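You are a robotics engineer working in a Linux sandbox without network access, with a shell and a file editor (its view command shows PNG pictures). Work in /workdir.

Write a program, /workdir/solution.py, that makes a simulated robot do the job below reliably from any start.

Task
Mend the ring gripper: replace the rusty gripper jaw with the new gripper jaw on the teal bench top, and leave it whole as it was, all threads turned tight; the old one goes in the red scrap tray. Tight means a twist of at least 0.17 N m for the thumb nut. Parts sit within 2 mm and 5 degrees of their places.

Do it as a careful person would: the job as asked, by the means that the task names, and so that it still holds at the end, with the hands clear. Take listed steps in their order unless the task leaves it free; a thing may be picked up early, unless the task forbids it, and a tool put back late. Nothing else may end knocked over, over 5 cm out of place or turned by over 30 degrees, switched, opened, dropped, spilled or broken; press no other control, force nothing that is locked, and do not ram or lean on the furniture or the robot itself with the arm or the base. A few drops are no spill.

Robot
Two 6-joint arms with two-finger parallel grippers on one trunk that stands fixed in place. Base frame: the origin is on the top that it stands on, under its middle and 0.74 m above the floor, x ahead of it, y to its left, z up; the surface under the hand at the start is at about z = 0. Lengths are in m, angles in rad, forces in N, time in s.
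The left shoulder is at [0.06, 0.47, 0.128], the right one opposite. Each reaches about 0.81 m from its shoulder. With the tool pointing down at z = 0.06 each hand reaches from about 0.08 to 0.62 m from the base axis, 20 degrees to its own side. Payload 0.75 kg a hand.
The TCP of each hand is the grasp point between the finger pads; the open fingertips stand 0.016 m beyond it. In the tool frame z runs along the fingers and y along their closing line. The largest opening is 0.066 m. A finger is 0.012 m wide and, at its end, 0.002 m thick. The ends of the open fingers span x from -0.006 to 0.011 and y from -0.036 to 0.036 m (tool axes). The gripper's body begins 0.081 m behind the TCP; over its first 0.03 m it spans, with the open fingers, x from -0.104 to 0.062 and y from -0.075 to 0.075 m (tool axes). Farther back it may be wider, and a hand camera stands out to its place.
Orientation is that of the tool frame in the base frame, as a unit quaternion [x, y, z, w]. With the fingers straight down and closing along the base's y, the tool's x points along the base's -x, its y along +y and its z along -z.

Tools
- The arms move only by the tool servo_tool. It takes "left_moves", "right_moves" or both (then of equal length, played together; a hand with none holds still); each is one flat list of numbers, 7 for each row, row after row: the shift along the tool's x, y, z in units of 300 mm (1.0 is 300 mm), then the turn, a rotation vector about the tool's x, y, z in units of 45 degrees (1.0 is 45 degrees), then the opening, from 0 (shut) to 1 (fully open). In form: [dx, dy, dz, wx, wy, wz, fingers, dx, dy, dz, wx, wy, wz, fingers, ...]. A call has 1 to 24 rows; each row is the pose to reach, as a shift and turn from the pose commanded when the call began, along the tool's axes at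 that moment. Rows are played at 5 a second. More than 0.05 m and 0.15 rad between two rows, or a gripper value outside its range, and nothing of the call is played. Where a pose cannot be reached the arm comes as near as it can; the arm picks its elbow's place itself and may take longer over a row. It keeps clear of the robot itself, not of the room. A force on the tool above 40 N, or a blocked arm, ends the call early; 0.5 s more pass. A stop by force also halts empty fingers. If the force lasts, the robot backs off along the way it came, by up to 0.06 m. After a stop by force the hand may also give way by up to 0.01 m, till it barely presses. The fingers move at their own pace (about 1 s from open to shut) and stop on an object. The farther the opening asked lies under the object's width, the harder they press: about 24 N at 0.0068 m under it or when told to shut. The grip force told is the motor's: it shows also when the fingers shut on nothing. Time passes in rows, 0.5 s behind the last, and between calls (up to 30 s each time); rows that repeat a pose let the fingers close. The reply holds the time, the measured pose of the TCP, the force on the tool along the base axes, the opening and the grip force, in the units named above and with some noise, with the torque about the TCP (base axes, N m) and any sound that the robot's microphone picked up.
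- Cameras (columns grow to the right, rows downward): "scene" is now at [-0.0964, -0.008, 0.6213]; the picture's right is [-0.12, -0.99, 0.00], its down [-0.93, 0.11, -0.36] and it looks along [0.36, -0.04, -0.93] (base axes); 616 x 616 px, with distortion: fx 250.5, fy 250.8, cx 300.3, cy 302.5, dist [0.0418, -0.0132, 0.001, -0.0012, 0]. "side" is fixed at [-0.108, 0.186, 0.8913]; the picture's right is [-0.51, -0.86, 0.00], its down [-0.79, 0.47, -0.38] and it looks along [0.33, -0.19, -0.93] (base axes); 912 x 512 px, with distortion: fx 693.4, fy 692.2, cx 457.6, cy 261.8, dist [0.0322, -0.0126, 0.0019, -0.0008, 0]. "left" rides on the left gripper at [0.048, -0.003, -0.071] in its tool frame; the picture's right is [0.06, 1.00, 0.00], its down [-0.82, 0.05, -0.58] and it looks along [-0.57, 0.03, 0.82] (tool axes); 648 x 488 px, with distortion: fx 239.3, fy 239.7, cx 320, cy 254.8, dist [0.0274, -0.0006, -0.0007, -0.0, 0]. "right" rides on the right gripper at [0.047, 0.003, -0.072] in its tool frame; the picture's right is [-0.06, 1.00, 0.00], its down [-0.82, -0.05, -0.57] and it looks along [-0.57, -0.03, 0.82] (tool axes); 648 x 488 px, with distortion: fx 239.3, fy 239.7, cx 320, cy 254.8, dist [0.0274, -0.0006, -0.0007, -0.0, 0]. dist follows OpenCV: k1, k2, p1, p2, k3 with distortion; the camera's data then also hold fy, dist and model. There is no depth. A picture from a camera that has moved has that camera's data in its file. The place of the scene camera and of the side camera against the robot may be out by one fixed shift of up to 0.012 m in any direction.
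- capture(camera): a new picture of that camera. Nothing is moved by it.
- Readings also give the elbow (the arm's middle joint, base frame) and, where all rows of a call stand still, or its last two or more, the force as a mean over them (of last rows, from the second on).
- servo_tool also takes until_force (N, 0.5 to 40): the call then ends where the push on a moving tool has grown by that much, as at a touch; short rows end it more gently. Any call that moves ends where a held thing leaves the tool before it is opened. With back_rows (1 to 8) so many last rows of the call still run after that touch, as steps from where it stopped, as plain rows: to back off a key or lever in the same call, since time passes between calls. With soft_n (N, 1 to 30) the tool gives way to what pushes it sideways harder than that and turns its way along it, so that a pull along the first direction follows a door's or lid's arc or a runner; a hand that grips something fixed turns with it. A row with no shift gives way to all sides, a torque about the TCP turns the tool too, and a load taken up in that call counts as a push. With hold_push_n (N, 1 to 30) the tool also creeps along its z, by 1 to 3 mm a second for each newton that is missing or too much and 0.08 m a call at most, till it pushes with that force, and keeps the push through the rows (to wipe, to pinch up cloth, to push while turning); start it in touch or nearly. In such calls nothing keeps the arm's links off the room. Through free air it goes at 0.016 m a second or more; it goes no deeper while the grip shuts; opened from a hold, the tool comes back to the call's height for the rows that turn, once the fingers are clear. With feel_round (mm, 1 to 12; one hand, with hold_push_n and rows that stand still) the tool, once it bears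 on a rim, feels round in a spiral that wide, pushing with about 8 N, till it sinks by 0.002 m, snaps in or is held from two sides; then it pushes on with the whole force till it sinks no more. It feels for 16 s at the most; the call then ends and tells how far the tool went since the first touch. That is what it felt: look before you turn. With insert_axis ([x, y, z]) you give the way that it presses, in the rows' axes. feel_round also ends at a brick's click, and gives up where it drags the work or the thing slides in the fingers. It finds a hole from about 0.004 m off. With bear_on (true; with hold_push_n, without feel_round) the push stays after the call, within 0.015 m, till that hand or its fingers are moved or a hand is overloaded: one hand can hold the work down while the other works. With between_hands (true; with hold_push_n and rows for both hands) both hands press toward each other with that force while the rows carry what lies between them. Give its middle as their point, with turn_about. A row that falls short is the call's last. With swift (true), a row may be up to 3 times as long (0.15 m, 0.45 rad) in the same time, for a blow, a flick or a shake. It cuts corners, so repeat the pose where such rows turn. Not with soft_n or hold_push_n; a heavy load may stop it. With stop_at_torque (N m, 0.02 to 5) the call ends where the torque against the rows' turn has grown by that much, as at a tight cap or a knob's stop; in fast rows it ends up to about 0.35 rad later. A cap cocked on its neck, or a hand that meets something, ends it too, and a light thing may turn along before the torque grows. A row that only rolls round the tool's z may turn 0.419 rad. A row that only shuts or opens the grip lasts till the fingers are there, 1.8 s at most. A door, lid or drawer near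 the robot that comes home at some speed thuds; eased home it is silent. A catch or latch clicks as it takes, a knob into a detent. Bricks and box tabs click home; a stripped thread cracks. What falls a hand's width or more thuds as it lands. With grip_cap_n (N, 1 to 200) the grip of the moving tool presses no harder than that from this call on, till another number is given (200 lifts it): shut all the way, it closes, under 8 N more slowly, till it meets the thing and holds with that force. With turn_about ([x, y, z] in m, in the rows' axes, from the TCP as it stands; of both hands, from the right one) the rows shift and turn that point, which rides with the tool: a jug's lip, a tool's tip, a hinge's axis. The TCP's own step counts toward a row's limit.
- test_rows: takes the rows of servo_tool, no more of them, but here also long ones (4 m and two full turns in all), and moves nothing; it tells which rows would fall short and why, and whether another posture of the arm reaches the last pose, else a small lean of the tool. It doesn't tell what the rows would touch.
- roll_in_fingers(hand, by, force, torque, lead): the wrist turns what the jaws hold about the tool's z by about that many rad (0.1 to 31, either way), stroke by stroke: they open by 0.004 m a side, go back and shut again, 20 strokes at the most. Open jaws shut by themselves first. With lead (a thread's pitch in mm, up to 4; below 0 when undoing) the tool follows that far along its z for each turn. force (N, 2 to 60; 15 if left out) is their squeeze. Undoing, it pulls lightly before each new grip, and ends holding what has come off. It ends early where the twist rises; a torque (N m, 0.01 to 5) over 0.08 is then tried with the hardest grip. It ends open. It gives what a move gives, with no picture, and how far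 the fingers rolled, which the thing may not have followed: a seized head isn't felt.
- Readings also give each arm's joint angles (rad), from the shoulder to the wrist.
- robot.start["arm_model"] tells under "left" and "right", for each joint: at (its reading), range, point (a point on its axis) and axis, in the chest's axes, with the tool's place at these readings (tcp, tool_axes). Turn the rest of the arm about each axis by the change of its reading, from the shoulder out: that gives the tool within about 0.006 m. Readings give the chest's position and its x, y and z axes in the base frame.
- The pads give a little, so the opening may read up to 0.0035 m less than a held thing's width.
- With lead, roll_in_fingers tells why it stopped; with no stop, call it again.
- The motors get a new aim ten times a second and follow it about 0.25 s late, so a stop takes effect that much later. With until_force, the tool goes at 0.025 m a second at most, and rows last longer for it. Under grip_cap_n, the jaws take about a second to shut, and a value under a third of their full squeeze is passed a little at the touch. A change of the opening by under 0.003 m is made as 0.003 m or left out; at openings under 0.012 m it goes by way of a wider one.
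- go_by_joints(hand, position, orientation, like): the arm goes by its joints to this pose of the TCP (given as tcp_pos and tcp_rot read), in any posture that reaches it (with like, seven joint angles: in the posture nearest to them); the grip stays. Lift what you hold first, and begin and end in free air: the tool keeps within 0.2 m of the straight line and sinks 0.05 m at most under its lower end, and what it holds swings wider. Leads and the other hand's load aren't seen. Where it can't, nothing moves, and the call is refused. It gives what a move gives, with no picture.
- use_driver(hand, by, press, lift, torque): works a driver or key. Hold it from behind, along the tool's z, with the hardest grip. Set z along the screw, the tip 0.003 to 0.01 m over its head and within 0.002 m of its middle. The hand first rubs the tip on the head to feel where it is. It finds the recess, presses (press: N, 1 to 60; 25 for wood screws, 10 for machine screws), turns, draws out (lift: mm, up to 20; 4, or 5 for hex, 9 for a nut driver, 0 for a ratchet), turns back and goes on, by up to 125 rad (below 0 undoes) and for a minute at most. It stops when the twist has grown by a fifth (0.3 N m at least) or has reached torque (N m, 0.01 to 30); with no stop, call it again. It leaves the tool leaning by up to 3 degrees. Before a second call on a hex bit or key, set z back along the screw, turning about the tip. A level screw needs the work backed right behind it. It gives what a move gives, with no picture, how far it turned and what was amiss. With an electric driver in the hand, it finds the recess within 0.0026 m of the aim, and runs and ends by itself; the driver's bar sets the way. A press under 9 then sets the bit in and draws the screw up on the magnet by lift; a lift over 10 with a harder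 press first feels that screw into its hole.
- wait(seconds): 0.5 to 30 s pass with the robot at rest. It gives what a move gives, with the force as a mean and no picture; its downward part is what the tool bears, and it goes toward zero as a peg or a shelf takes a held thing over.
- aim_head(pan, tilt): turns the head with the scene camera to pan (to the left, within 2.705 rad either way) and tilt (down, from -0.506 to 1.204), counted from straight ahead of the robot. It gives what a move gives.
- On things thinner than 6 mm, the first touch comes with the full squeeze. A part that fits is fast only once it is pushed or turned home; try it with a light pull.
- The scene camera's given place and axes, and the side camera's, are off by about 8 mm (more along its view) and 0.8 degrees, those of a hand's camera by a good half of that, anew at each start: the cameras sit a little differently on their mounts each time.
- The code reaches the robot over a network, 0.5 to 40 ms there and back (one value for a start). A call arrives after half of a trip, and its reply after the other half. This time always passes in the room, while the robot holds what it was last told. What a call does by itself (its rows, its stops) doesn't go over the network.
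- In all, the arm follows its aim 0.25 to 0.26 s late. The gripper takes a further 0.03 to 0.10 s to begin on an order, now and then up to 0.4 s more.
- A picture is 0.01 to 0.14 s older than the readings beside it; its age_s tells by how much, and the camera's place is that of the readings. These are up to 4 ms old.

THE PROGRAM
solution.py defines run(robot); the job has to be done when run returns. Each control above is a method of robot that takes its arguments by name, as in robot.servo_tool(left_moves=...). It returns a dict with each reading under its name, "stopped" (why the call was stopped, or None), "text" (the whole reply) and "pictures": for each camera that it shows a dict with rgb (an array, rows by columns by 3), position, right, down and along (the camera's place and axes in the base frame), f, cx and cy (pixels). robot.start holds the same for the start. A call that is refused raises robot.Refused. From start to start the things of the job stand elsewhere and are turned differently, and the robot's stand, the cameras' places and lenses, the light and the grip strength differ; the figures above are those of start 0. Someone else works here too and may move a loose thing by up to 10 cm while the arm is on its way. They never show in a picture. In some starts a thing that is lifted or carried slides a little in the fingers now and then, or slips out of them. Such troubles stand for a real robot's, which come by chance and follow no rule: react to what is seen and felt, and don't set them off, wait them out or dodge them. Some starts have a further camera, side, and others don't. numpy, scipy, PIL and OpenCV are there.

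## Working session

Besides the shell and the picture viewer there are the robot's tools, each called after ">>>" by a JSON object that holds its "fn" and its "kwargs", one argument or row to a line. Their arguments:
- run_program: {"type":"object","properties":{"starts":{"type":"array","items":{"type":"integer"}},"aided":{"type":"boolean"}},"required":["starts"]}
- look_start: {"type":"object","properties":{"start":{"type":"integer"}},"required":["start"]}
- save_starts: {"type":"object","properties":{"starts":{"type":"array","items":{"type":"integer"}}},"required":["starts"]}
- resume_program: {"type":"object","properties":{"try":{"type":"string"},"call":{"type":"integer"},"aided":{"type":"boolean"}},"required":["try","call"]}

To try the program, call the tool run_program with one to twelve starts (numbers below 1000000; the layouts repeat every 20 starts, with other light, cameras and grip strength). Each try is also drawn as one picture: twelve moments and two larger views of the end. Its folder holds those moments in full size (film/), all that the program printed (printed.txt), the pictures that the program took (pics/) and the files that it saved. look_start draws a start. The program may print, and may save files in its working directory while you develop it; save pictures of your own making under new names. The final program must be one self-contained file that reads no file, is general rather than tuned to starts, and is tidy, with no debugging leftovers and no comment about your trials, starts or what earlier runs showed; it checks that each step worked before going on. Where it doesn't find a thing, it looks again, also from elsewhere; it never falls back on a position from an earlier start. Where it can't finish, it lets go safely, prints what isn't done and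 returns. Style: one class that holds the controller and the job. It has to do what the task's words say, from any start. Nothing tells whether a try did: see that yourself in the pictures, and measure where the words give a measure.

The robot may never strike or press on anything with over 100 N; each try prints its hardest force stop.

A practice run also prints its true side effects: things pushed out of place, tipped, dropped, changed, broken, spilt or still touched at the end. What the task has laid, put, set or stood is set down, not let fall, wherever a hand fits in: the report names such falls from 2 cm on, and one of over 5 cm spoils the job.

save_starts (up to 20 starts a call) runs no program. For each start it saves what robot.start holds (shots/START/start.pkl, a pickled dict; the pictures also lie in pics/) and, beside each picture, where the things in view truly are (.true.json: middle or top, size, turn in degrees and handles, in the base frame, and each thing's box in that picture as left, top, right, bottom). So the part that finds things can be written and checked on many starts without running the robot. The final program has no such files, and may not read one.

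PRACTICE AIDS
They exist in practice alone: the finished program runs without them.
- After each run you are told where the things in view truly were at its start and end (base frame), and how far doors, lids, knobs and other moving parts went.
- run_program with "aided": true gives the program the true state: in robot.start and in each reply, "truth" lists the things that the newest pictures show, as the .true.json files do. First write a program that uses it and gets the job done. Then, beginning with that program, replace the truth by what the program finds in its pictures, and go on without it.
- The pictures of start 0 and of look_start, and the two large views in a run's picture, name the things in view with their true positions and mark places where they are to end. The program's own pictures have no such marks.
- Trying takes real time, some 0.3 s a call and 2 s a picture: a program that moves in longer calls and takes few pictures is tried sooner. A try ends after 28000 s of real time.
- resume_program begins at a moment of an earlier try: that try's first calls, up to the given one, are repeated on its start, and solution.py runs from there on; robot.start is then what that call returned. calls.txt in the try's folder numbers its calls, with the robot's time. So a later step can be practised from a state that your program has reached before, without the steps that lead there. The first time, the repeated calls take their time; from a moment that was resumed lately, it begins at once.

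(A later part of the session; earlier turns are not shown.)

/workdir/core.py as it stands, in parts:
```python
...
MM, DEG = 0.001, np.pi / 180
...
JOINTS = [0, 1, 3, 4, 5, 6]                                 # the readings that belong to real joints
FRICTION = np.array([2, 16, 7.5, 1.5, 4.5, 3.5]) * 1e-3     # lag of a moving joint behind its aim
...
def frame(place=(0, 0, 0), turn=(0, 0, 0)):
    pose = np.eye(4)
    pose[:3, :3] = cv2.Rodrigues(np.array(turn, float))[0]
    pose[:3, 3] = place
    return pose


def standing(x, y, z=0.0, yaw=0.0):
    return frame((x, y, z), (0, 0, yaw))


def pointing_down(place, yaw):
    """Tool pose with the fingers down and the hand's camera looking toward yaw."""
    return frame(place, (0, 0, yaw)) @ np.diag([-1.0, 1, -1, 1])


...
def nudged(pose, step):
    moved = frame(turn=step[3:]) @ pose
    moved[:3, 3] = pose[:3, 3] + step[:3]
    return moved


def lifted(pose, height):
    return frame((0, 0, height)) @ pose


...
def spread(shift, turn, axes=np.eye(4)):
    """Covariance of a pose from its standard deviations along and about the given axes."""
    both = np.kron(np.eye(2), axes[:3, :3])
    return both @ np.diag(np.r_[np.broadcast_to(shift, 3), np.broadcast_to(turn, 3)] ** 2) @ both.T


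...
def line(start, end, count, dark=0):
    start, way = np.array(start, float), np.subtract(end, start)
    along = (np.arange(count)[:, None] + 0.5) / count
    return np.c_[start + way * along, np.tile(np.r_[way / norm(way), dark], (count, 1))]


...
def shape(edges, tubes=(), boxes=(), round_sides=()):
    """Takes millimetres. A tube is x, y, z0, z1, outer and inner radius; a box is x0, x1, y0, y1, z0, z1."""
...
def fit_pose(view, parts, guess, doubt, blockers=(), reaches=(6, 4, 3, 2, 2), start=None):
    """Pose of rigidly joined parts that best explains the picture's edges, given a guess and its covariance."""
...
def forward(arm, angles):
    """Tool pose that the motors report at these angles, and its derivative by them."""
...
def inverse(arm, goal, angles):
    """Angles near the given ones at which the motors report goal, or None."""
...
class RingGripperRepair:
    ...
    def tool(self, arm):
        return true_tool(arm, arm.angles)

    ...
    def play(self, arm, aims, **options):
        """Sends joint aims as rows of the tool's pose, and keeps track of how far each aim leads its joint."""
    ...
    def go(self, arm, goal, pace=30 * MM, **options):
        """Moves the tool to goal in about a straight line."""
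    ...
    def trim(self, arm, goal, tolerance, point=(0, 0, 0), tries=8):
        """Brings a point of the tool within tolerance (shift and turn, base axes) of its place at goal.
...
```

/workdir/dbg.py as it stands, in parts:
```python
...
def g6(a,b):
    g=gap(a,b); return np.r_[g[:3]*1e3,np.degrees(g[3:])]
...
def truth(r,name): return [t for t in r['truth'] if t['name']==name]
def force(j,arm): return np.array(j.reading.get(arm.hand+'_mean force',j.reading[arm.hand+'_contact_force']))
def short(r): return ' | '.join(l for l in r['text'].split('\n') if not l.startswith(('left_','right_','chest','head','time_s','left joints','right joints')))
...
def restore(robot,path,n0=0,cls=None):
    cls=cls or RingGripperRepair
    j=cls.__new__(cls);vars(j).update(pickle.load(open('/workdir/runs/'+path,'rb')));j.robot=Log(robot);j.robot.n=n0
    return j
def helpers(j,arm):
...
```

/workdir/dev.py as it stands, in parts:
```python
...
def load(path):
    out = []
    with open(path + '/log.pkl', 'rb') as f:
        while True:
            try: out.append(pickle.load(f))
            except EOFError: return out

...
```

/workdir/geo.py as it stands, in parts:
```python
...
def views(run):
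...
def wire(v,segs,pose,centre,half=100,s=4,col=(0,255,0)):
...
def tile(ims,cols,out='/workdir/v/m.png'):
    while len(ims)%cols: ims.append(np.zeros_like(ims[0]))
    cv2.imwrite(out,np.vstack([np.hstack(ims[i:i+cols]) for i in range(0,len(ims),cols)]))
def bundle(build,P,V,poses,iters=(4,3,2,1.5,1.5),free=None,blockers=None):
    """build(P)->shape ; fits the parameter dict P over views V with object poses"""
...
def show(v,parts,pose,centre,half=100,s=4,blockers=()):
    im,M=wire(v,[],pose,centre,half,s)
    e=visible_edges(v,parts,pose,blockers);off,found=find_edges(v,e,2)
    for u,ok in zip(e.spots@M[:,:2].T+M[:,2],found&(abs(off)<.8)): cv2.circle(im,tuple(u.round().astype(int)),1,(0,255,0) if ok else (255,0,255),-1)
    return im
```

View /workdir/v/m2.png

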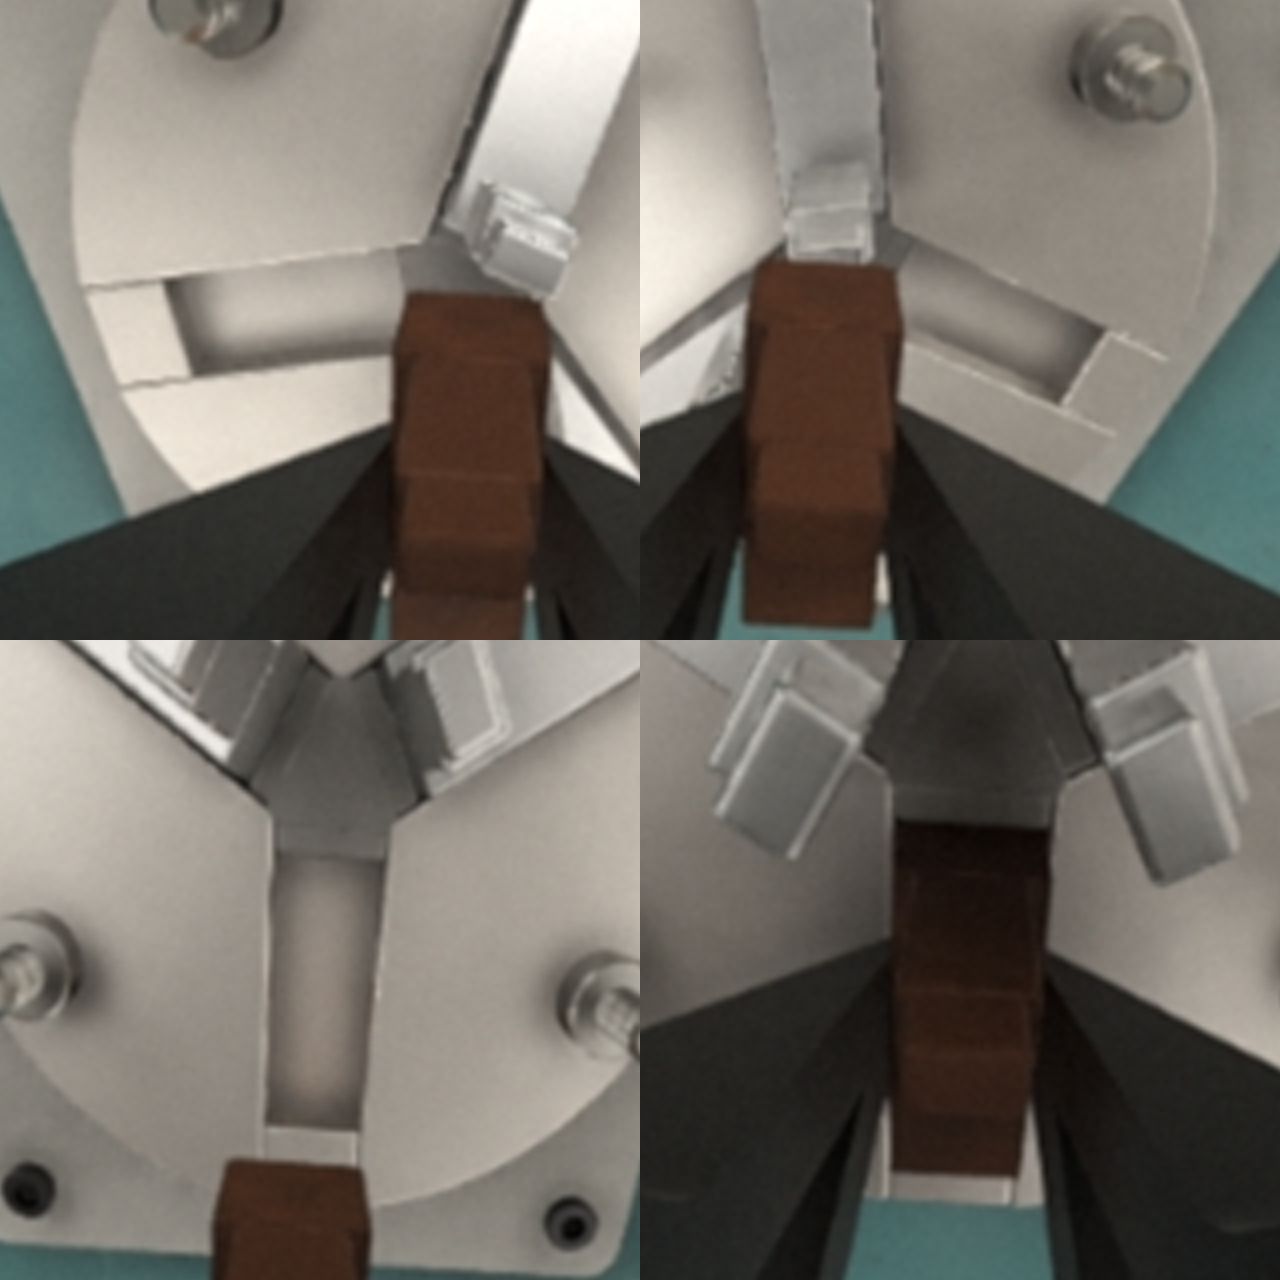

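```bash
cd /workdir
cat > solution.py <<'EOF'
import sys; sys.path.insert(0, '/workdir')
from dbg import *
def tr(j,name): 
    t=truth(j.reading,name); return [(x['centre'],x['yaw'],x['tilt']) for x in t]
def run(robot):
    j = restore(robot,'009_start7/ck_jawup.pkl',440); arm=j.arms['left']; C=j.fixture[:3,3]; R=j.robot; look, st = helpers(j, arm)
    tol = np.r_[.5 * MM, .5 * MM, 1.0 * MM, [.7 * DEG] * 3]
    g=pointing_down(C+[0.00016,-.0282,.0661],-np.pi/2)
    for off,dy,fr in (((.001,0),0,3),((.002,0),0,3),((0,-.0015),0,3),((0,.002),0,3),((-.0015,.0015),0,4),((-.001,-.001),2,4),((.001,.001),-2,4),((0,0),0,2)):
        h=nudged(g,np.r_[off,0,0,0,dy*DEG])
        j.go(arm,lifted(h,.014)); j.trim(arm,lifted(h,.011),tol,tries=4); print('off',off,g6(g,j.tool(arm)))
        t=j.reading['time_s']
        r=j.play(arm,[arm.angles+arm.slack]*3,hold_push_n=8,feel_round=fr)
        print('   ',round(r['time_s']-t,1),g6(g,j.tool(arm)),force(j,arm),(arm.slack*1e3).round(),tr(j,'rusty gripper jaw'),r['stopped'],short(r))
        arm.slack[:]=0
        j.go(arm,lifted(j.tool(arm),.02),pace=.008)
EOF
```

```text
(no output)
```

>>> {"fn": "resume_program", "kwargs": {
  "try": "009_start7",
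  "call": 440,
  "aided": true
}}

```text
start 7: the program ran to its end; ended at 714 s after 55 calls; force stops 0; side effects: head old jaw is still touched; picture: runs/010_start7/film.png
truly, at the start (base frame, m): gripper jaw middle [0.324, 0.161, 0.024], turned -156.0 degrees; gripper jaw middle [0.272, 0.043, 0.066], turned 30.0 degrees; gripper jaw middle [0.228, 0.043, 0.066], turned 150.0 degrees; jaw cover middle [0.25, 0.03, 0.072], turned -90.0 degrees; guard ring middle [0.25, 0.03, 0.075], turned -90.0 degrees; thumb nut middle [0.289, 0.008, 0.086], turned -90.0 degrees; thumb nut middle [0.25, 0.075, 0.086], turned -90.0 degrees; thumb nut middle [0.211, 0.008, 0.086], turned -90.0 degrees; rusty gripper jaw middle [0.25, 0.005, 0.066], turned -90.0 degrees; red scrap tray top [0.147, -0.201, 0.004], turned -96.0 degrees; leaflet middle [0.503, 0.026, 0.133], turned -90.0 degrees; scrap tray middle [0.147, -0.201, 0.015], turned -96.0 degrees
truly, at the end (base frame, m): gripper jaw middle [0.324, 0.161, 0.024], turned -156.0 degrees; gripper jaw middle [0.272, 0.043, 0.066], turned 30.0 degrees; gripper jaw middle [0.226, 0.045, 0.068], turned 150.0 degrees; jaw cover middle [0.117, 0.22, 0.012], turned -90.0 degrees; guard ring middle [0.241, 0.268, 0.01], turned -90.0 degrees; thumb nut middle [0.353, 0.106, 0.017], turned 140.0 degrees; thumb nut middle [0.201, 0.161, 0.017], turned 121.0 degrees; thumb nut middle [0.114, 0.051, 0.01], turned 119.0 degrees; rusty gripper jaw middle [0.25, 0.005, 0.078], turned -90.0 degrees; red scrap tray top [0.147, -0.201, 0.004], turned -96.0 degrees; scrap tray middle [0.147, -0.201, 0.015], turned -96.0 degrees; leaflet middle [0.504, 0.026, 0.133], turned -90.0 degrees
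 went since the first touch: [-0.0001, 0.0001, -0.0035] | stops so far: 1, the hardest at 58 N | stopped in row 3 (left hand): it sank and bears again, or is held from two sides; the commanded pose is now the measured one
off (0, -0.0015) [-0.58 -1.35 10.55  0.16  0.42 -0.28]
    18.4 [-0.86 -0.7  -0.3  -1.9  -1.59 -0.27] [ 0.17  4.37 10.35] [ -4.   3. -76.  17.  97.  -5.] [([0.249, 0.003, 0.067], -90.0, 3)] None the left tool went since the first touch: [-0.0011, 0.0003, -0.0007] | stops so far: 1, the hardest at 58 N
off (0, 0.002) [-4.36  0.17  7.57  0.24  0.49 -0.28]
    11.7 [ 0.02  5.66  5.25 -1.7  -0.01 -0.29] [ 0.44 -0.94 10.61] [  5.  13. -78. -12.  65.  19.] [([0.25, 0.01, 0.073], -90.0, 2)] None the left tool went since the first touch: [0.0039, 0.0068, -0.002] | stops so far: 1, the hardest at 58 N
off (-0.0015, 0.0015) [-1.33  1.64  6.64  0.78  1.26 -0.29]
    10.1 [-0.33 -0.43  0.57 -0.64  0.08 -0.2 ] [ 1.85 -3.07 10.75] [0. 0. 0. 0. 0. 0.] [([0.25, 0.001, 0.069], -90.0, 14)] stopped in row 3 (left hand): it sank and bears again, or is held from two sides; the commanded pose is now the measured one the left tool went since the first touch: [-0.0003, -0.001, -0.0046] | stops so far: 1, the hardest at 58 N | stopped in row 3 (left hand): it sank and bears again, or is held from two sides; the commanded pose is now the measured one
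off (-0.001, -0.001) [-1.04 -1.24 11.03  0.19 -0.27  1.84]
    18.0 [-0.66  4.9   0.24 -0.52 -1.33  0.54] [-0.15 -0.71 10.63] [ -0.  34. -79.  11.  78.  18.] [([0.249, 0.006, 0.07], -89.0, 17)] None the left tool went since the first touch: [-0.0005, 0.0068, -0.0004] | stops so far: 1, the hardest at 58 N
off (0.001, 0.001) [-1.75 -0.63  7.76  0.32 -0.04 -2.46]
    12.8 [-2.57  2.59  1.77 -0.39 -0.63 -2.3 ] [ 3.76 -6.66 11.07] [0. 0. 0. 0. 0. 0.] [([0.248, 0.008, 0.074], -92.0, 0)] stopped in row 3 (left hand): it sank and bears again, or is held from two sides; the commanded pose is now the measured one the left tool went since the first touch: [-0.001, 0.0032, -0.006] | stops so far: 1, the hardest at 58 N | stopped in row 3 (left hand): it sank and bears again, or is held from two sides; the commanded pose is now the measured one
off (0, 0) [0.62 0.35 9.8  0.73 0.18 0.13]
    17.7 [ 0.09 -0.93 -0.65  0.17  0.08  0.69] [-0.29  0.87 10.64] [ -2.   3. -24.   3.  45. -17.] [([0.25, 0.004, 0.072], -89.0, 1)] None the left tool went since the first touch: [-0.0004, -0.0002, -0.002] | stops so far: 1, the hardest at 58 N
```

```bash
cd /workdir && cat runs/010_start7/printed.txt | cut -c1-330 | head -6
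```

```text
off (0.001, 0) [ 1.91  0.25  9.3  -0.07 -0.32 -0.03]
    18.0 [-0.15  3.97  5.97 -1.45 -0.25 -0.61] [-0.23 -3.12 11.23] [  1.  43. -57.  -4.  57.  11.] [([0.25, 0.007, 0.073], -90.0, 4)] None the left tool went since the first touch: [-0.002, 0.0036, -0.002] | stops so far: 1, the hardest at 58 N
off (0.002, 0) [ 0.39 -0.85  4.57  0.32  0.43 -0.36]
    5.0 [ 0.19 -0.93  0.82 -0.08  0.01 -0.28] [-4.1   3.31  9.57] [0. 0. 0. 0. 0. 0.] [([0.25, 0.002, 0.068], -90.0, 7)] stopped in row 3 (left hand): it sank and bears again, or is held from two sides; the commanded pose is now the measured one the left tool went since the first touch: [-0.0001, 0.0001, -0.0035] | stops so far:
off (0, -0.0015) [-0.58 -1.35 10.55  0.16  0.42 -0.28]
    18.4 [-0.86 -0.7  -0.3  -1.9  -1.59 -0.27] [ 0.17  4.37 10.35] [ -4.   3. -76.  17.  97.  -5.] [([0.249, 0.003, 0.067], -90.0, 3)] None the left tool went since the first touch: [-0.0011, 0.0003, -0.0007] | stops so far: 1, the hardest at 58 N
```

```bash
cd /workdir
cat > solution.py <<'EOF'
import sys; sys.path.insert(0, '/workdir')
from dbg import *
def run(robot):
    j = restore(robot,'009_start7/ck_jawup.pkl',440); arm=j.arms['left']; C=j.fixture[:3,3]; R=j.robot
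    g=pointing_down(C+[0.00016,-.0282,.13],-np.pi/2)
    j.go(arm,g)
    base=arm.angles+arm.slack
    rng=np.random.default_rng(0)
    for jn in (0,2,3,4,5):
        for back,rows in ((2*FRICTION[jn]+.008,(1,1)),(2*FRICTION[jn]+.008,(2,2)),(2*FRICTION[jn]+.02,(2,2))):
            out=[]
            for k in range(7):
                aim=base.copy();aim[jn]+=k*.0005
                b=aim.copy();b[jn]-=back
                j.play(arm,[b]*rows[0]+[b+(aim-b)*(i+1)/rows[1] for i in range(rows[1])])
                out.append((aim-arm.angles)*1e3)
            out=np.array(out);print(jn,round(back*1e3),rows,'lag',out[:,jn],'sd',out[:,jn].std().round(2),'others sd',out.std(0))
    for jn in (0,2,3,4,5):
        aim=arm.angles+arm.slack;a0=arm.angles.copy();out=[]
        for k in range(14):
            aim=aim.copy();aim[jn]+=.0007;j.play(arm,[aim]);out.append((arm.angles-a0)[jn]*1e3)
        print('ramp',jn,np.array(out))
EOF
```

```text
(no output)
```

>>> {"fn": "resume_program", "kwargs": {
  "try": "009_start7",
  "call": 440,
  "aided": true
}}

```text
start 7: the program ran to its end; ended at 741 s after 176 calls; force stops 0; side effects: head old jaw is still touched; picture: runs/011_start7/film.png
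truly, at the start (base frame, m): gripper jaw middle [0.324, 0.161, 0.024], turned -156.0 degrees; gripper jaw middle [0.272, 0.043, 0.066], turned 30.0 degrees; gripper jaw middle [0.228, 0.043, 0.066], turned 150.0 degrees; jaw cover middle [0.25, 0.03, 0.072], turned -90.0 degrees; guard ring middle [0.25, 0.03, 0.075], turned -90.0 degrees; thumb nut middle [0.289, 0.008, 0.086], turned -90.0 degrees; thumb nut middle [0.25, 0.075, 0.086], turned -90.0 degrees; thumb nut middle [0.211, 0.008, 0.086], turned -90.0 degrees; rusty gripper jaw middle [0.25, 0.005, 0.066], turned -90.0 degrees; red scrap tray top [0.147, -0.201, 0.004], turned -96.0 degrees; leaflet middle [0.503, 0.026, 0.133], turned -90.0 degrees; scrap tray middle [0.147, -0.201, 0.015], turned -96.0 degrees
truly, at the end (base frame, m): gripper jaw middle [0.324, 0.161, 0.024], turned -156.0 degrees; gripper jaw middle [0.272, 0.043, 0.066], turned 30.0 degrees; gripper jaw middle [0.226, 0.045, 0.068], turned 150.0 degrees; jaw cover middle [0.117, 0.22, 0.012], turned -90.0 degrees; guard ring middle [0.241, 0.268, 0.01], turned -90.0 degrees; thumb nut middle [0.353, 0.106, 0.017], turned 140.0 degrees; thumb nut middle [0.201, 0.161, 0.017], turned 121.0 degrees; thumb nut middle [0.114, 0.051, 0.01], turned 119.0 degrees; rusty gripper jaw middle [0.245, 0.007, 0.139], turned -90.0 degrees; red scrap tray top [0.147, -0.201, 0.004], turned -96.0 degrees; leaflet middle [0.504, 0.026, 0.133], turned -90.0 degrees; scrap tray middle [0.147, -0.201, 0.015], turned -96.0 degrees
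0 12 (1, 1) lag [1.49 2.58 3.06 1.07 4.57 6.52 5.58] sd 1.91 others sd [1.91 1.1  2.18 1.33 2.23 2.25]
0 12 (2, 2) lag [4.65 3.53 3.41 3.15 3.55 3.62 4.3 ] sd 0.49 others sd [0.49 1.03 1.84 1.47 1.52 1.22]
0 24 (2, 2) lag [4.82 2.75 4.71 4.23 2.82 4.02 4.96] sd 0.85 others sd [0.85 1.21 0.78 0.43 0.46 0.61]
2 23 (1, 1) lag [ 8.05  2.78  1.25  2.71  9.7  13.37 17.68] sd 5.69 others sd [0.66 0.64 5.69 1.22 3.23 0.75]
2 23 (2, 2) lag [12.79  9.87 12.33  6.64 10.24 13.35 10.52] sd 2.12 others sd [0.36 0.6  2.12 1.11 1.14 0.58]
2 35 (2, 2) lag [10.88  9.89 16.83 18.55 11.3  17.77 21.3 ] sd 4.14 others sd [0.36 0.91 4.14 0.99 2.97 0.67]
3 11 (1, 1) lag [ 0.32  0.82  1.32  2.7   1.35 -0.67  3.51] sd 1.3 others sd [0.38 0.82 4.51 1.3  2.43 0.41]
3 11 (2, 2) lag [3.14 0.15 1.48 3.64 2.17 5.44 5.95] sd 1.93 others sd [0.32 0.64 5.24 1.93 2.63 0.64]
3 23 (2, 2) lag [ 4.82  5.33  2.25  0.97 -0.39  1.97  2.49] sd 1.87 others sd [0.6  0.36 0.53 1.87 0.87 0.61]
4 17 (1, 1) lag [-0.22 -2.89 -2.29 -0.49  8.3  -2.22  4.17] sd 3.82 others sd [0.43 0.48 1.18 1.55 3.82 0.55]
4 17 (2, 2) lag [  1.1    1.99   4.39  -2.49 -11.7    2.05   4.88] sd 5.29 others sd [0.64 1.06 3.1  1.68 5.29 0.95]
4 29 (2, 2) lag [-0.77 -1.48  2.52  2.33  0.43  1.12  5.4 ] sd 2.14 others sd [0.52 1.06 1.67 1.43 2.14 0.64]
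5 15 (1, 1) lag [ 7.56 13.65  7.72  9.97  7.66 14.41  8.48] sd 2.72 others sd [0.37 0.37 1.92 1.31 2.43 2.72]
5 15 (2, 2) lag [ 9.48 13.09 10.82 13.94  9.15 13.03 13.71] sd 1.88 others sd [0.36 0.82 1.79 0.98 2.27 1.88]
5 27 (2, 2) lag [ 7.76  8.29 10.09  6.78 10.81  7.55  9.33] sd 1.36 others sd [0.46 0.89 2.28 1.52 2.41 1.36]
ramp 0 [-0.1  -0.02 -0.02  0.26  0.26  2.23  2.67  2.67  3.85  4.42  4.6   4.6   4.86  4.86]
ramp 2 [-1.31 -0.76 -4.5  -4.25 -3.7   2.99  2.99  1.13  4.68  5.86  7.68  7.98  8.92  9.42]
ramp 3 [-0.01 -0.   -0.    2.71  2.71  2.71  2.71  0.85  0.86  0.86  0.85  0.85  0.84 12.52]
ramp 4 [ 0.    0.   -0.15 -0.41 -0.41 -0.66 -1.23  0.95  0.31  0.42  0.48 11.12  8.75  9.11]
ramp 5 [-0.   -0.01  0.07 -0.22 -0.15 -0.22 -0.22  0.66  0.66  2.36  2.36  2.18  2.18  3.45]
```

```bash
cd /workdir && cat > an12.py <<'EOF'
from dbg import *
L=[x for x in load('/workdir/runs/011_start7') if x[0]=='servo_tool']
st=pickle.load(open('runs/009_start7/ck_jawup.pkl','rb'));arm=st['arms']['left']
cmd=forward(arm,arm.angles+arm.slack)[0];q=arm.angles+arm.slack
rows=[]
for n,(k,kw,r,_) in enumerate(L):
    m=np.array(kw['left_moves']).reshape(-1,7)[-1];cmd=cmd@frame(m[:3]*.3,m[3:6]*np.pi/4);q=inverse(arm,cmd,q)
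    e=np.array(r['left_joint angles'])[JOINTS];rows.append((q,e,np.array(r['left_tcp_pos']),cmd[:3,3].copy(),r['time_s']))
q0,e0,p0,c0,_=rows[0]
for n in list(range(1,22))+list(range(106,176)):
    q,e,p,c,t=rows[n];print(n,t,'aim',((q-q0)*1e3).round(1),'enc',((e-e0)*1e3).round().astype(int),'cmd',((c-c0)*1e3).round(1),'tcp',((p-p0)*1e3).round(1))
EOF
python3 an12.py
```

```text
1 564.8 aim [0. 0. 0. 0. 0. 0.] enc [ -5  -1 -11   3   5   0] cmd [ 0. -0.  0.] tcp [ 2.1 -0.2  2.7]
2 565.8 aim [ 0.5 -0.   0.  -0.  -0.  -0. ] enc [ -5  -1 -11   2   7   0] cmd [-0.2 -0.1 -0. ] tcp [ 2.6 -0.2  3.4]
3 566.7 aim [ 1. -0.  0. -0. -0. -0.] enc [ -5  -1 -12   2   7  -4] cmd [-0.5 -0.2 -0. ] tcp [2.5 0.  4.1]
4 567.6 aim [ 1.5 -0.   0.  -0.  -0.  -0. ] enc [ -3  -1 -14   0   9  -6] cmd [-0.7 -0.3 -0. ] tcp [ 2.  -0.2  4.5]
5 568.5 aim [ 2. -0.  0. -0. -0. -0.] enc [ -7  -3 -14   2  10  -6] cmd [-0.9 -0.4 -0. ] tcp [2.7 0.2 5. ]
6 569.5 aim [ 2.5 -0.   0.  -0.  -0.  -0. ] enc [ -7  -3 -16   2  10  -7] cmd [-1.2 -0.5 -0. ] tcp [3.7 0.1 5.5]
7 570.4 aim [ 3. -0.  0. -0. -0. -0.] enc [ -7  -3 -16   3  10  -6] cmd [-1.4 -0.6 -0. ] tcp [ 3.  -0.1  6.1]
8 571.7 aim [ 0. -0.  0. -0. -0.  0.] enc [ -9  -3 -18   5  10  -7] cmd [ 0. -0.  0.] tcp [ 3.6 -0.3  6.7]
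9 573.1 aim [ 0.5 -0.   0.  -0.  -0.  -0. ] enc [ -7  -5 -18   3  12  -6] cmd [-0.2 -0.1 -0. ] tcp [ 3.5 -0.3  7.2]
10 574.4 aim [ 1. -0.  0. -0. -0. -0.] enc [ -7  -5 -19   5  12  -6] cmd [-0.5 -0.2 -0. ] tcp [ 2.9 -0.6  7.2]
11 575.7 aim [ 1.5 -0.   0.  -0.  -0.  -0. ] enc [ -5  -5 -19   2  12  -6] cmd [-0.7 -0.3 -0. ] tcp [ 2.7 -0.7  7.5]
12 577.1 aim [ 2. -0.  0. -0. -0. -0.] enc [ -5  -5 -19   3  14  -6] cmd [-0.9 -0.4 -0. ] tcp [ 2.  -0.5  8.5]
13 578.4 aim [ 2.5 -0.   0.  -0.  -0.  -0. ] enc [ -5  -7 -21   5  10  -6] cmd [-1.2 -0.5 -0. ] tcp [ 2.2 -1.7  8.7]
14 579.7 aim [ 3. -0.  0. -0. -0. -0.] enc [ -5  -7 -21   5  10  -6] cmd [-1.4 -0.6 -0. ] tcp [ 2.3 -1.7  8.9]
15 581.0 aim [ 0. -0.  0. -0. -0.  0.] enc [ -9  -7 -21   5  10  -6] cmd [ 0. -0.  0.] tcp [ 3.9 -0.9  9.1]
16 582.4 aim [ 0.5 -0.   0.  -0.  -0.  -0. ] enc [ -7  -7 -21   5  10  -6] cmd [-0.2 -0.1 -0. ] tcp [ 2.7 -1.4  9.4]
17 583.7 aim [ 1. -0.  0. -0. -0. -0.] enc [ -7  -8 -21   5  10  -6] cmd [-0.5 -0.2 -0. ] tcp [ 3.3 -0.9  9.4]
18 585.0 aim [ 1.5 -0.   0.  -0.  -0.  -0. ] enc [ -7  -8 -21   5  12  -6] cmd [-0.7 -0.3 -0. ] tcp [ 2.8 -1.   9.6]
19 586.4 aim [ 2. -0.  0. -0. -0. -0.] enc [ -5  -8 -21   5  12  -6] cmd [-0.9 -0.4 -0. ] tcp [ 2.1 -1.4 10.1]
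20 587.7 aim [ 2.5 -0.   0.  -0.  -0.  -0. ] enc [ -5  -8 -21   5  12  -6] cmd [-1.2 -0.5 -0. ] tcp [ 2.4 -1.2 10.2]
21 589.0 aim [ 3. -0.  0. -0. -0. -0.] enc [ -5  -8 -21   5  12  -6] cmd [-1.4 -0.6 -0. ] tcp [ 2.6 -1.1 10.2]
106 690.6 aim [ 0.7 -0.   0.  -0.  -0.   3. ] enc [ -7 -17 -26   2  17  -9] cmd [-0.3 -0.1  0. ] tcp [ 3.9 -0.5 15.7]
107 691.4 aim [ 1.4 -0.   0.  -0.  -0.   3. ] enc [ -7 -17 -26   2  17  -9] cmd [-0.7 -0.3  0. ] tcp [ 3.9 -0.6 15.8]
108 692.1 aim [ 2.1 -0.   0.  -0.  -0.   3. ] enc [ -7 -17 -26   2  17  -7] cmd [-1.  -0.4  0. ] tcp [ 3.9 -0.6 15.8]
109 692.8 aim [ 2.8 -0.   0.  -0.  -0.   3. ] enc [ -7 -17 -26   2  17  -7] cmd [-1.3 -0.5  0. ] tcp [ 3.8 -0.7 15.8]
110 693.5 aim [ 3.5 -0.   0.  -0.  -0.   3. ] enc [ -7 -17 -26   3  17  -6] cmd [-1.7 -0.7  0. ] tcp [ 3.8 -0.7 15.8]
111 694.3 aim [ 4.2 -0.   0.  -0.  -0.   3. ] enc [ -5 -17 -26   3  17  -4] cmd [-2.  -0.8 -0. ] tcp [ 2.9 -1.1 15.9]
112 695.0 aim [ 4.9 -0.   0.  -0.  -0.   3. ] enc [ -5 -17 -26   3  17  -4] cmd [-2.3 -0.9 -0. ] tcp [ 2.7 -1.2 15.9]
113 695.7 aim [ 5.6 -0.   0.  -0.  -0.   3. ] enc [ -5 -17 -26   3  17  -4] cmd [-2.7 -1.  -0. ] tcp [ 2.7 -1.2 15.9]
114 696.5 aim [ 6.3 -0.   0.  -0.  -0.   3. ] enc [ -3 -17 -26   3  17  -4] cmd [-3.  -1.2 -0. ] tcp [ 1.6 -1.5 15.6]
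115 697.2 aim [ 7. -0.  0. -0. -0.  3.] enc [ -3 -17 -26   3  17  -7] cmd [-3.3 -1.3 -0. ] tcp [ 1.5 -1.6 15.6]
116 697.9 aim [ 7.7 -0.   0.  -0.  -0.   3. ] enc [ -3 -17 -26   3  17  -7] cmd [-3.7 -1.4 -0. ] tcp [ 1.4 -1.6 15.7]
117 698.6 aim [ 8.4 -0.   0.  -0.  -0.   3. ] enc [ -3 -17 -26   3  17  -7] cmd [-4.  -1.6 -0. ] tcp [ 1.4 -1.6 15.7]
118 699.4 aim [ 9.1 -0.   0.  -0.  -0.   3. ] enc [ -3 -17 -26   3  17  -7] cmd [-4.3 -1.7 -0. ] tcp [ 1.3 -1.7 15.7]
119 700.1 aim [ 9.8 -0.   0.  -0.  -0.   3. ] enc [ -3 -17 -26   3  17  -7] cmd [-4.7 -1.8 -0. ] tcp [ 1.3 -1.7 15.7]
120 700.8 aim [ 9.8 -0.   0.7 -0.  -0.   3. ] enc [ -2 -17 -26   3  17  -7] cmd [-4.7 -1.7 -0.2] tcp [ 0.8 -2.2 15.9]
121 701.6 aim [ 9.8 -0.   1.4 -0.  -0.   3. ] enc [ -2 -17 -26   3  17  -7] cmd [-4.8 -1.5 -0.4] tcp [ 0.7 -2.2 15.8]
122 702.3 aim [ 9.8 -0.   2.1 -0.  -0.   3. ] enc [ -2 -17 -26   3  17  -7] cmd [-4.8 -1.4 -0.6] tcp [ 0.7 -2.2 15.8]
123 703.0 aim [ 9.8 -0.   2.8 -0.  -0.   3. ] enc [ -2 -17 -26   3  17  -7] cmd [-4.9 -1.2 -0.9] tcp [ 0.6 -2.2 15.8]
124 703.8 aim [ 9.8 -0.   3.5 -0.  -0.   3. ] enc [ -2 -17 -26   5  17  -7] cmd [-4.9 -1.1 -1.1] tcp [ 0.5 -2.2 15.7]
125 704.5 aim [ 9.8 -0.   4.2 -0.  -0.   3. ] enc [ -2 -17 -23   5  16  -7] cmd [-5.  -0.9 -1.3] tcp [-0.1 -1.5 14.6]
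126 705.2 aim [ 9.8 -0.   4.9 -0.  -0.   3. ] enc [ -2 -17 -23   5  16  -7] cmd [-5.  -0.8 -1.5] tcp [-0.1 -1.5 14.6]
127 706.0 aim [ 9.8 -0.   5.6 -0.  -0.   3. ] enc [  0 -17 -23   5  16  -7] cmd [-5.1 -0.7 -1.7] tcp [-0.8 -2.1 14.5]
128 706.7 aim [ 9.8 -0.   6.3 -0.  -0.   3. ] enc [  2 -17 -19   5  14  -7] cmd [-5.2 -0.5 -1.9] tcp [-1.  -1.5 13.5]
129 707.4 aim [ 9.8 -0.   7.  -0.  -0.   3. ] enc [  2 -17 -18   5  14  -7] cmd [-5.2 -0.4 -2.2] tcp [-1.1 -1.4 13.4]
130 708.1 aim [ 9.8 -0.   7.7 -0.  -0.   3. ] enc [  2 -17 -16   5  10  -7] cmd [-5.3 -0.2 -2.4] tcp [-0.9 -1.4 12.6]
131 708.9 aim [ 9.8 -0.   8.4 -0.  -0.   3. ] enc [  2 -17 -14   5  10  -7] cmd [-5.3 -0.1 -2.6] tcp [-0.9 -1.4 12.5]
132 709.6 aim [ 9.8 -0.   9.1 -0.  -0.   3. ] enc [  4 -17 -14   0  16  -6] cmd [-5.4  0.1 -2.8] tcp [-1.4 -0.6 12.7]
133 710.3 aim [ 9.8 -0.   9.8 -0.  -0.   3. ] enc [  4 -17 -14   2  16  -6] cmd [-5.4  0.2 -3. ] tcp [-1.6 -0.6 12.7]
134 711.1 aim [ 9.8 -0.   9.8  0.7 -0.   3. ] enc [  4 -17 -14   2  16  -6] cmd [-5.6  0.2 -3. ] tcp [-1.7 -0.6 12.7]
135 711.8 aim [ 9.8 -0.   9.8  1.4 -0.   3. ] enc [  2 -17 -14   2  16  -6] cmd [-5.7  0.1 -3. ] tcp [-1.7 -0.5 12.6]
136 712.5 aim [ 9.8 -0.   9.8  2.1 -0.   3. ] enc [  2 -17 -14   2  14  -6] cmd [-5.8  0.1 -3. ] tcp [-1.7 -0.4 12.5]
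137 713.3 aim [ 9.8 -0.   9.8  2.8 -0.   3. ] enc [  2 -17 -12   2  14  -6] cmd [-5.9  0.  -3. ] tcp [-1.7 -0.4 12.4]
138 714.0 aim [ 9.8 -0.   9.8  3.5 -0.   3. ] enc [  4 -17 -12   2  14  -6] cmd [-6.1 -0.  -3. ] tcp [-1.8 -0.3 12.3]
139 714.7 aim [ 9.8 -0.   9.8  4.2 -0.   3. ] enc [  2 -17 -12   2  14  -6] cmd [-6.2 -0.1 -3. ] tcp [-1.8 -0.3 12.3]
140 715.5 aim [ 9.8 -0.   9.8  4.9 -0.   3. ] enc [  2 -17 -12   2  14  -6] cmd [-6.3 -0.1 -3. ] tcp [-1.8 -0.3 12.3]
141 716.2 aim [ 9.8 -0.   9.8  5.6 -0.   3. ] enc [  4 -17 -12   2  14  -6] cmd [-6.5 -0.2 -3. ] tcp [-1.9 -0.2 12.2]
142 716.9 aim [ 9.8 -0.   9.8  6.3 -0.   3. ] enc [  4 -19 -11   2  14  -6] cmd [-6.6 -0.2 -3. ] tcp [-1.8 -0.1 11.6]
143 717.6 aim [ 9.8 -0.   9.8  7.  -0.   3. ] enc [  4 -19 -11   2  14  -6] cmd [-6.7 -0.3 -3. ] tcp [-1.9 -0.1 11.5]
144 718.4 aim [ 9.8 -0.   9.8  7.7 -0.   3. ] enc [  4 -19 -11   2  14  -6] cmd [-6.9 -0.3 -3. ] tcp [-2.   0.  11.4]
145 719.1 aim [ 9.8 -0.   9.8  8.4 -0.   3. ] enc [  4 -19 -11   2  14  -6] cmd [-7.  -0.4 -3. ] tcp [-2.   0.  11.4]
146 719.8 aim [ 9.8 -0.   9.8  9.1 -0.   3. ] enc [  4 -19 -11   2  14  -6] cmd [-7.1 -0.4 -3. ] tcp [-2.1  0.  11.4]
147 720.6 aim [ 9.8 -0.   9.8  9.8 -0.   3. ] enc [  2 -19  -9  14  14  -7] cmd [-7.2 -0.5 -3. ] tcp [-4.2 -0.6 11.7]
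148 721.3 aim [ 9.8 -0.   9.8  9.8  0.7  3. ] enc [  2 -19  -9  14  14  -7] cmd [-7.3 -0.4 -3. ] tcp [-4.2 -0.6 11.7]
149 722.0 aim [ 9.8 -0.   9.8  9.8  1.4  3. ] enc [  2 -19  -9  14  14  -7] cmd [-7.3 -0.2 -3. ] tcp [-4.2 -0.6 11.7]
150 722.8 aim [ 9.8 -0.   9.8  9.8  2.1  3. ] enc [  2 -19  -9  14  14  -7] cmd [-7.4 -0.1 -3. ] tcp [-4.1 -0.5 11.7]
151 723.5 aim [ 9.8 -0.   9.8  9.8  2.8  3. ] enc [  2 -19  -9  14  14  -7] cmd [-7.4  0.  -3. ] tcp [-4.1 -0.4 11.7]
152 724.2 aim [ 9.8 -0.   9.8  9.8  3.5  3. ] enc [  2 -19  -9  14  14  -7] cmd [-7.5  0.2 -3. ] tcp [-4.1 -0.4 11.7]
153 724.9 aim [ 9.8 -0.   9.8  9.8  4.2  3. ] enc [  2 -19  -9  14  14  -7] cmd [-7.5  0.3 -3. ] tcp [-4.1 -0.3 11.7]
154 725.7 aim [ 9.8 -0.   9.8  9.8  4.9  3. ] enc [  2 -19  -9  14  14  -7] cmd [-7.6  0.4 -3. ] tcp [-4.1 -0.2 11.6]
155 726.4 aim [ 9.8 -0.   9.8  9.8  5.6  3. ] enc [  2 -19  -9  14  14  -7] cmd [-7.6  0.6 -3. ] tcp [-4.2 -0.1 11.5]
156 727.1 aim [ 9.8 -0.   9.8  9.8  6.3  3. ] enc [  2 -19  -7  14  14  -7] cmd [-7.7  0.7 -3. ] tcp [-4.2 -0.1 11.3]
157 727.9 aim [ 9.8 -0.   9.8  9.8  7.   3. ] enc [  2 -19  -7  14  14  -7] cmd [-7.7  0.8 -3.1] tcp [-4.1 -0.1 11.3]
158 728.6 aim [ 9.8 -0.   9.8  9.8  7.7  3. ] enc [  2 -19  -7  14  14  -7] cmd [-7.8  0.9 -3.1] tcp [-4.1  0.  11.4]
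159 729.3 aim [ 9.8 -0.   9.8  9.8  8.4  3. ] enc [  2 -19 -11  14  26  -7] cmd [-7.8  1.1 -3.1] tcp [-4.6  1.5 12.6]
160 730.0 aim [ 9.8 -0.   9.8  9.8  9.1  3. ] enc [  2 -19 -12  12  26  -7] cmd [-7.9  1.2 -3.1] tcp [-4.2  1.6 12.7]
161 730.8 aim [ 9.8 -0.   9.8  9.8  9.8  3. ] enc [  2 -19 -12  12  26  -7] cmd [-7.9  1.3 -3.1] tcp [-4.1  1.5 12.7]
162 731.5 aim [ 9.8 -0.   9.8  9.8  9.8  3.7] enc [  2 -19 -11  12  26  -7] cmd [-7.9  1.3 -3.1] tcp [-4.1  1.5 12.6]
163 732.2 aim [ 9.8 -0.   9.8  9.8  9.8  4.4] enc [  2 -19 -11  10  24  -7] cmd [-7.9  1.3 -3.1] tcp [-4.1  1.5 12.6]
164 733.0 aim [ 9.8 -0.   9.8  9.8  9.8  5.1] enc [  2 -19 -11  10  24  -7] cmd [-7.9  1.3 -3.1] tcp [-4.1  1.4 12.6]
165 733.7 aim [ 9.8 -0.   9.8  9.8  9.8  5.8] enc [  2 -19 -12  10  24  -7] cmd [-7.9  1.3 -3.1] tcp [-3.9  1.3 12.7]
166 734.4 aim [ 9.8 -0.   9.8  9.8  9.8  6.5] enc [  2 -19 -12  10  24  -7] cmd [-7.9  1.3 -3.1] tcp [-3.9  1.2 12.7]
167 735.2 aim [ 9.8 -0.   9.8  9.8  9.8  7.2] enc [  2 -19 -12  10  24  -7] cmd [-7.9  1.3 -3.1] tcp [-3.9  1.3 12.7]
168 735.9 aim [ 9.8 -0.   9.8  9.8  9.8  7.9] enc [  2 -21 -11  10  24  -7] cmd [-7.9  1.3 -3.1] tcp [-3.9  1.3 12.7]
169 736.6 aim [ 9.8 -0.   9.8  9.8  9.8  8.6] enc [  2 -21 -11  10  24  -7] cmd [-7.9  1.3 -3.1] tcp [-3.9  1.3 12.6]
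170 737.4 aim [ 9.8 -0.   9.8  9.8  9.8  9.3] enc [  2 -21 -11  10  24  -7] cmd [-7.9  1.3 -3.1] tcp [-3.9  1.3 12.6]
171 738.1 aim [ 9.8 -0.   9.8  9.8  9.8 10. ] enc [  2 -21 -11  12  24  -4] cmd [-7.9  1.3 -3.1] tcp [-3.8  1.4 12.6]
172 738.8 aim [ 9.8 -0.   9.8  9.8  9.8 10.7] enc [  2 -21 -11  12  24  -4] cmd [-7.9  1.3 -3.1] tcp [-3.8  1.4 12.6]
173 739.5 aim [ 9.8 -0.   9.8  9.8  9.8 11.4] enc [  2 -21 -11  12  24  -4] cmd [-7.9  1.3 -3.1] tcp [-3.7  1.4 12.7]
174 740.3 aim [ 9.8 -0.   9.8  9.8  9.8 12.1] enc [  0 -21 -11  12  24  -4] cmd [-7.9  1.3 -3.1] tcp [-3.7  1.4 12.7]
175 741.0 aim [ 9.8 -0.   9.8  9.8  9.8 12.8] enc [  0 -21 -11  12  24  -4] cmd [-7.9  1.3 -3.1] tcp [-3.6  1.4 12.7]
```

```bash
cd /workdir
python3 - <<'EOF'
from geo import *
V=views('009_start7')
N=standing(.324,.161,0,-156*DEG)
tile([wire(v,[],N,(0,0,24),64,3)[0] for v in V if v.tag=='newjaw'],4)
EOF
```

```text
(no output)
```

View /workdir/v/m.png

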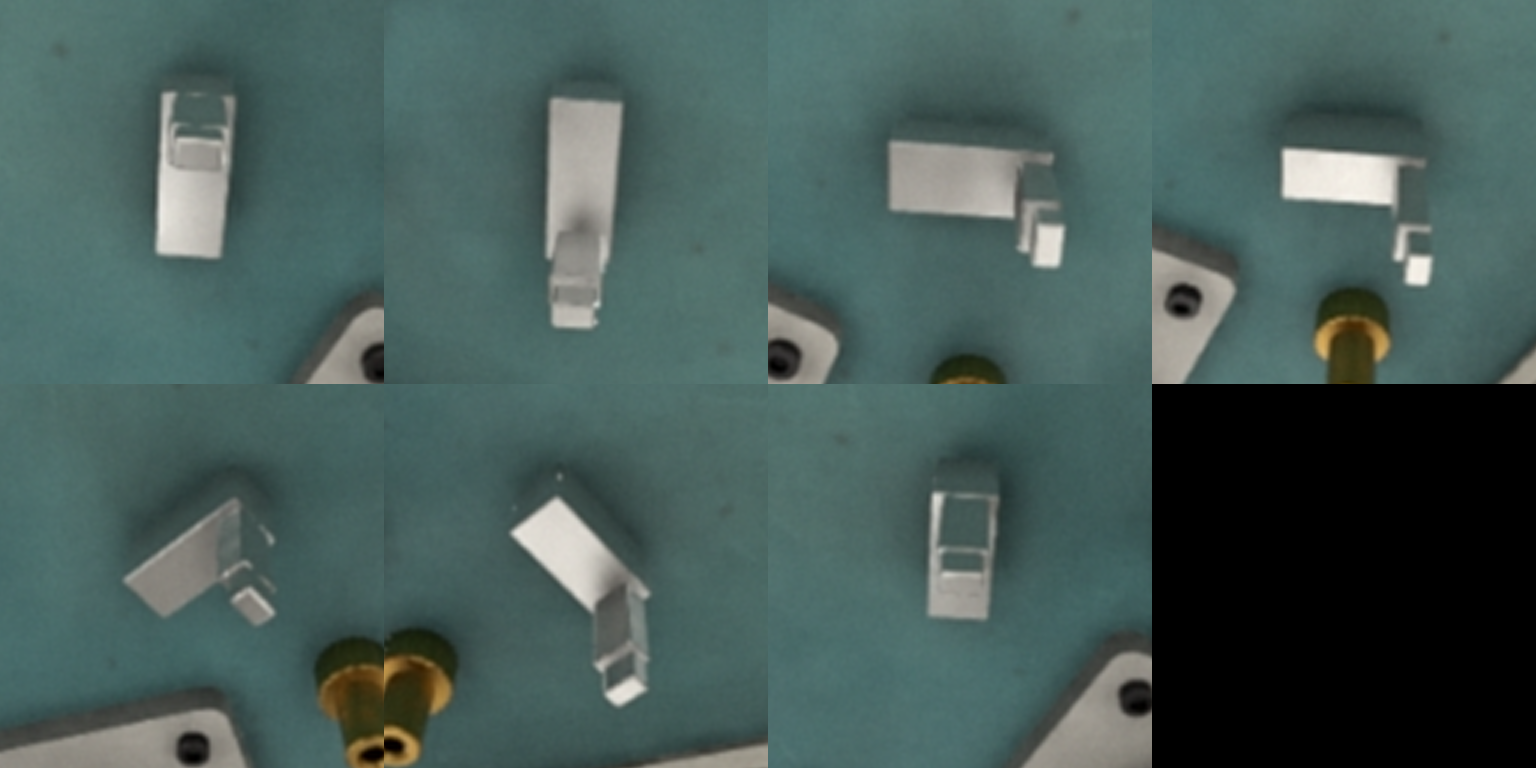

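```bash
cd /workdir && cat > an13.py <<'EOF'
from geo import *
V=[v for v in views('009_start7') if v.tag=='newjaw']
N=standing(.324,.161,0,-156*DEG)
def rect(x0,x1,y,z,n,m): return np.vstack([line((x0+.7,y,z),(x1-.7,y,z),n),line((x0+.7,-y,z),(x1-.7,-y,z),n),line((x0,-y+.7,z),(x0,y-.7,z),m),line((x1,-y+.7,z),(x1,y-.7,z),m)])
def build(P):
    g=Record(**P);x0=-g.L/2
    E=np.vstack([rect(x0,g.L/2,g.w,g.h,16,7),rect(x0,x0+g.pl,g.pw,g.ph,4,5),rect(x0,x0+g.tl,g.tw,g.th,3,4)]+[line((x0+g.pl,s*g.pw,g.h+1),(x0+g.pl,s*g.pw,g.ph-1),8) for s in (1,-1)])
    return shape([E],boxes=[(x0,g.L/2,-g.w,g.w,0,g.h),(x0,x0+g.pl,-g.pw,g.pw,0,g.ph),(x0,x0+g.tl,-g.tw,g.tw,0,g.th)])
P=dict(L=33.,w=7.,h=17.6,pl=7.5,pw=5.,ph=40.,tl=5.,tw=4.,th=48.)
for it in range(3):
    poses=[fit_pose(v,[(build(P),np.eye(4))],N,spread((1.5*MM,1.5*MM,.3*MM),(.1*DEG,.1*DEG,1*DEG)),reaches=(3,2,2)).pose for v in V]
    P=bundle(build,P,V,poses,iters=(3,2,1.5))
print([g6(N,p) for p in poses])
tile([show(v,[(build(P),np.eye(4))],p,(0,0,24),48,4) for v,p in zip(V,poses)],4)
EOF
python3 an13.py
```

```text
L=33.17(0.07) w=7.11(0.03) h=17.68(0.07) pl=6.95(0.07) pw=4.95(0.05) ph=39.77(0.12) tl=5.12(0.08) tw=3.92(0.06) th=48.06(0.08) inl 0.87 542
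L=33.21(0.07) w=7.13(0.03) h=17.70(0.06) pl=6.87(0.07) pw=4.97(0.05) ph=39.74(0.11) tl=5.03(0.08) tw=3.89(0.06) th=48.04(0.08) inl 0.9 540
L=33.20(0.07) w=7.13(0.03) h=17.71(0.06) pl=6.82(0.07) pw=4.98(0.05) ph=39.72(0.11) tl=4.99(0.08) tw=3.90(0.06) th=48.03(0.08) inl 0.9 542
[array([ 0.58,  0.65, -0.04, -0.  , -0.02, -0.29]), array([ 0.36,  0.61,  0.01,  0.  ,  0.01, -0.25]), array([ 0.92,  0.8 , -0.01,  0.  ,  0.01, -0.39]), array([ 0.76,  0.65, -0.08,  0.  , -0.01, -0.22]), array([ 0.71,  0.83,  0.07, -0.01,  0.01, -0.07]), array([ 0.58,  0.56, -0.03,  0.  , -0.  , -0.17]), array([ 0.79,  0.8 ,  0.03, -0.  ,  0.02, -0.27])]
```

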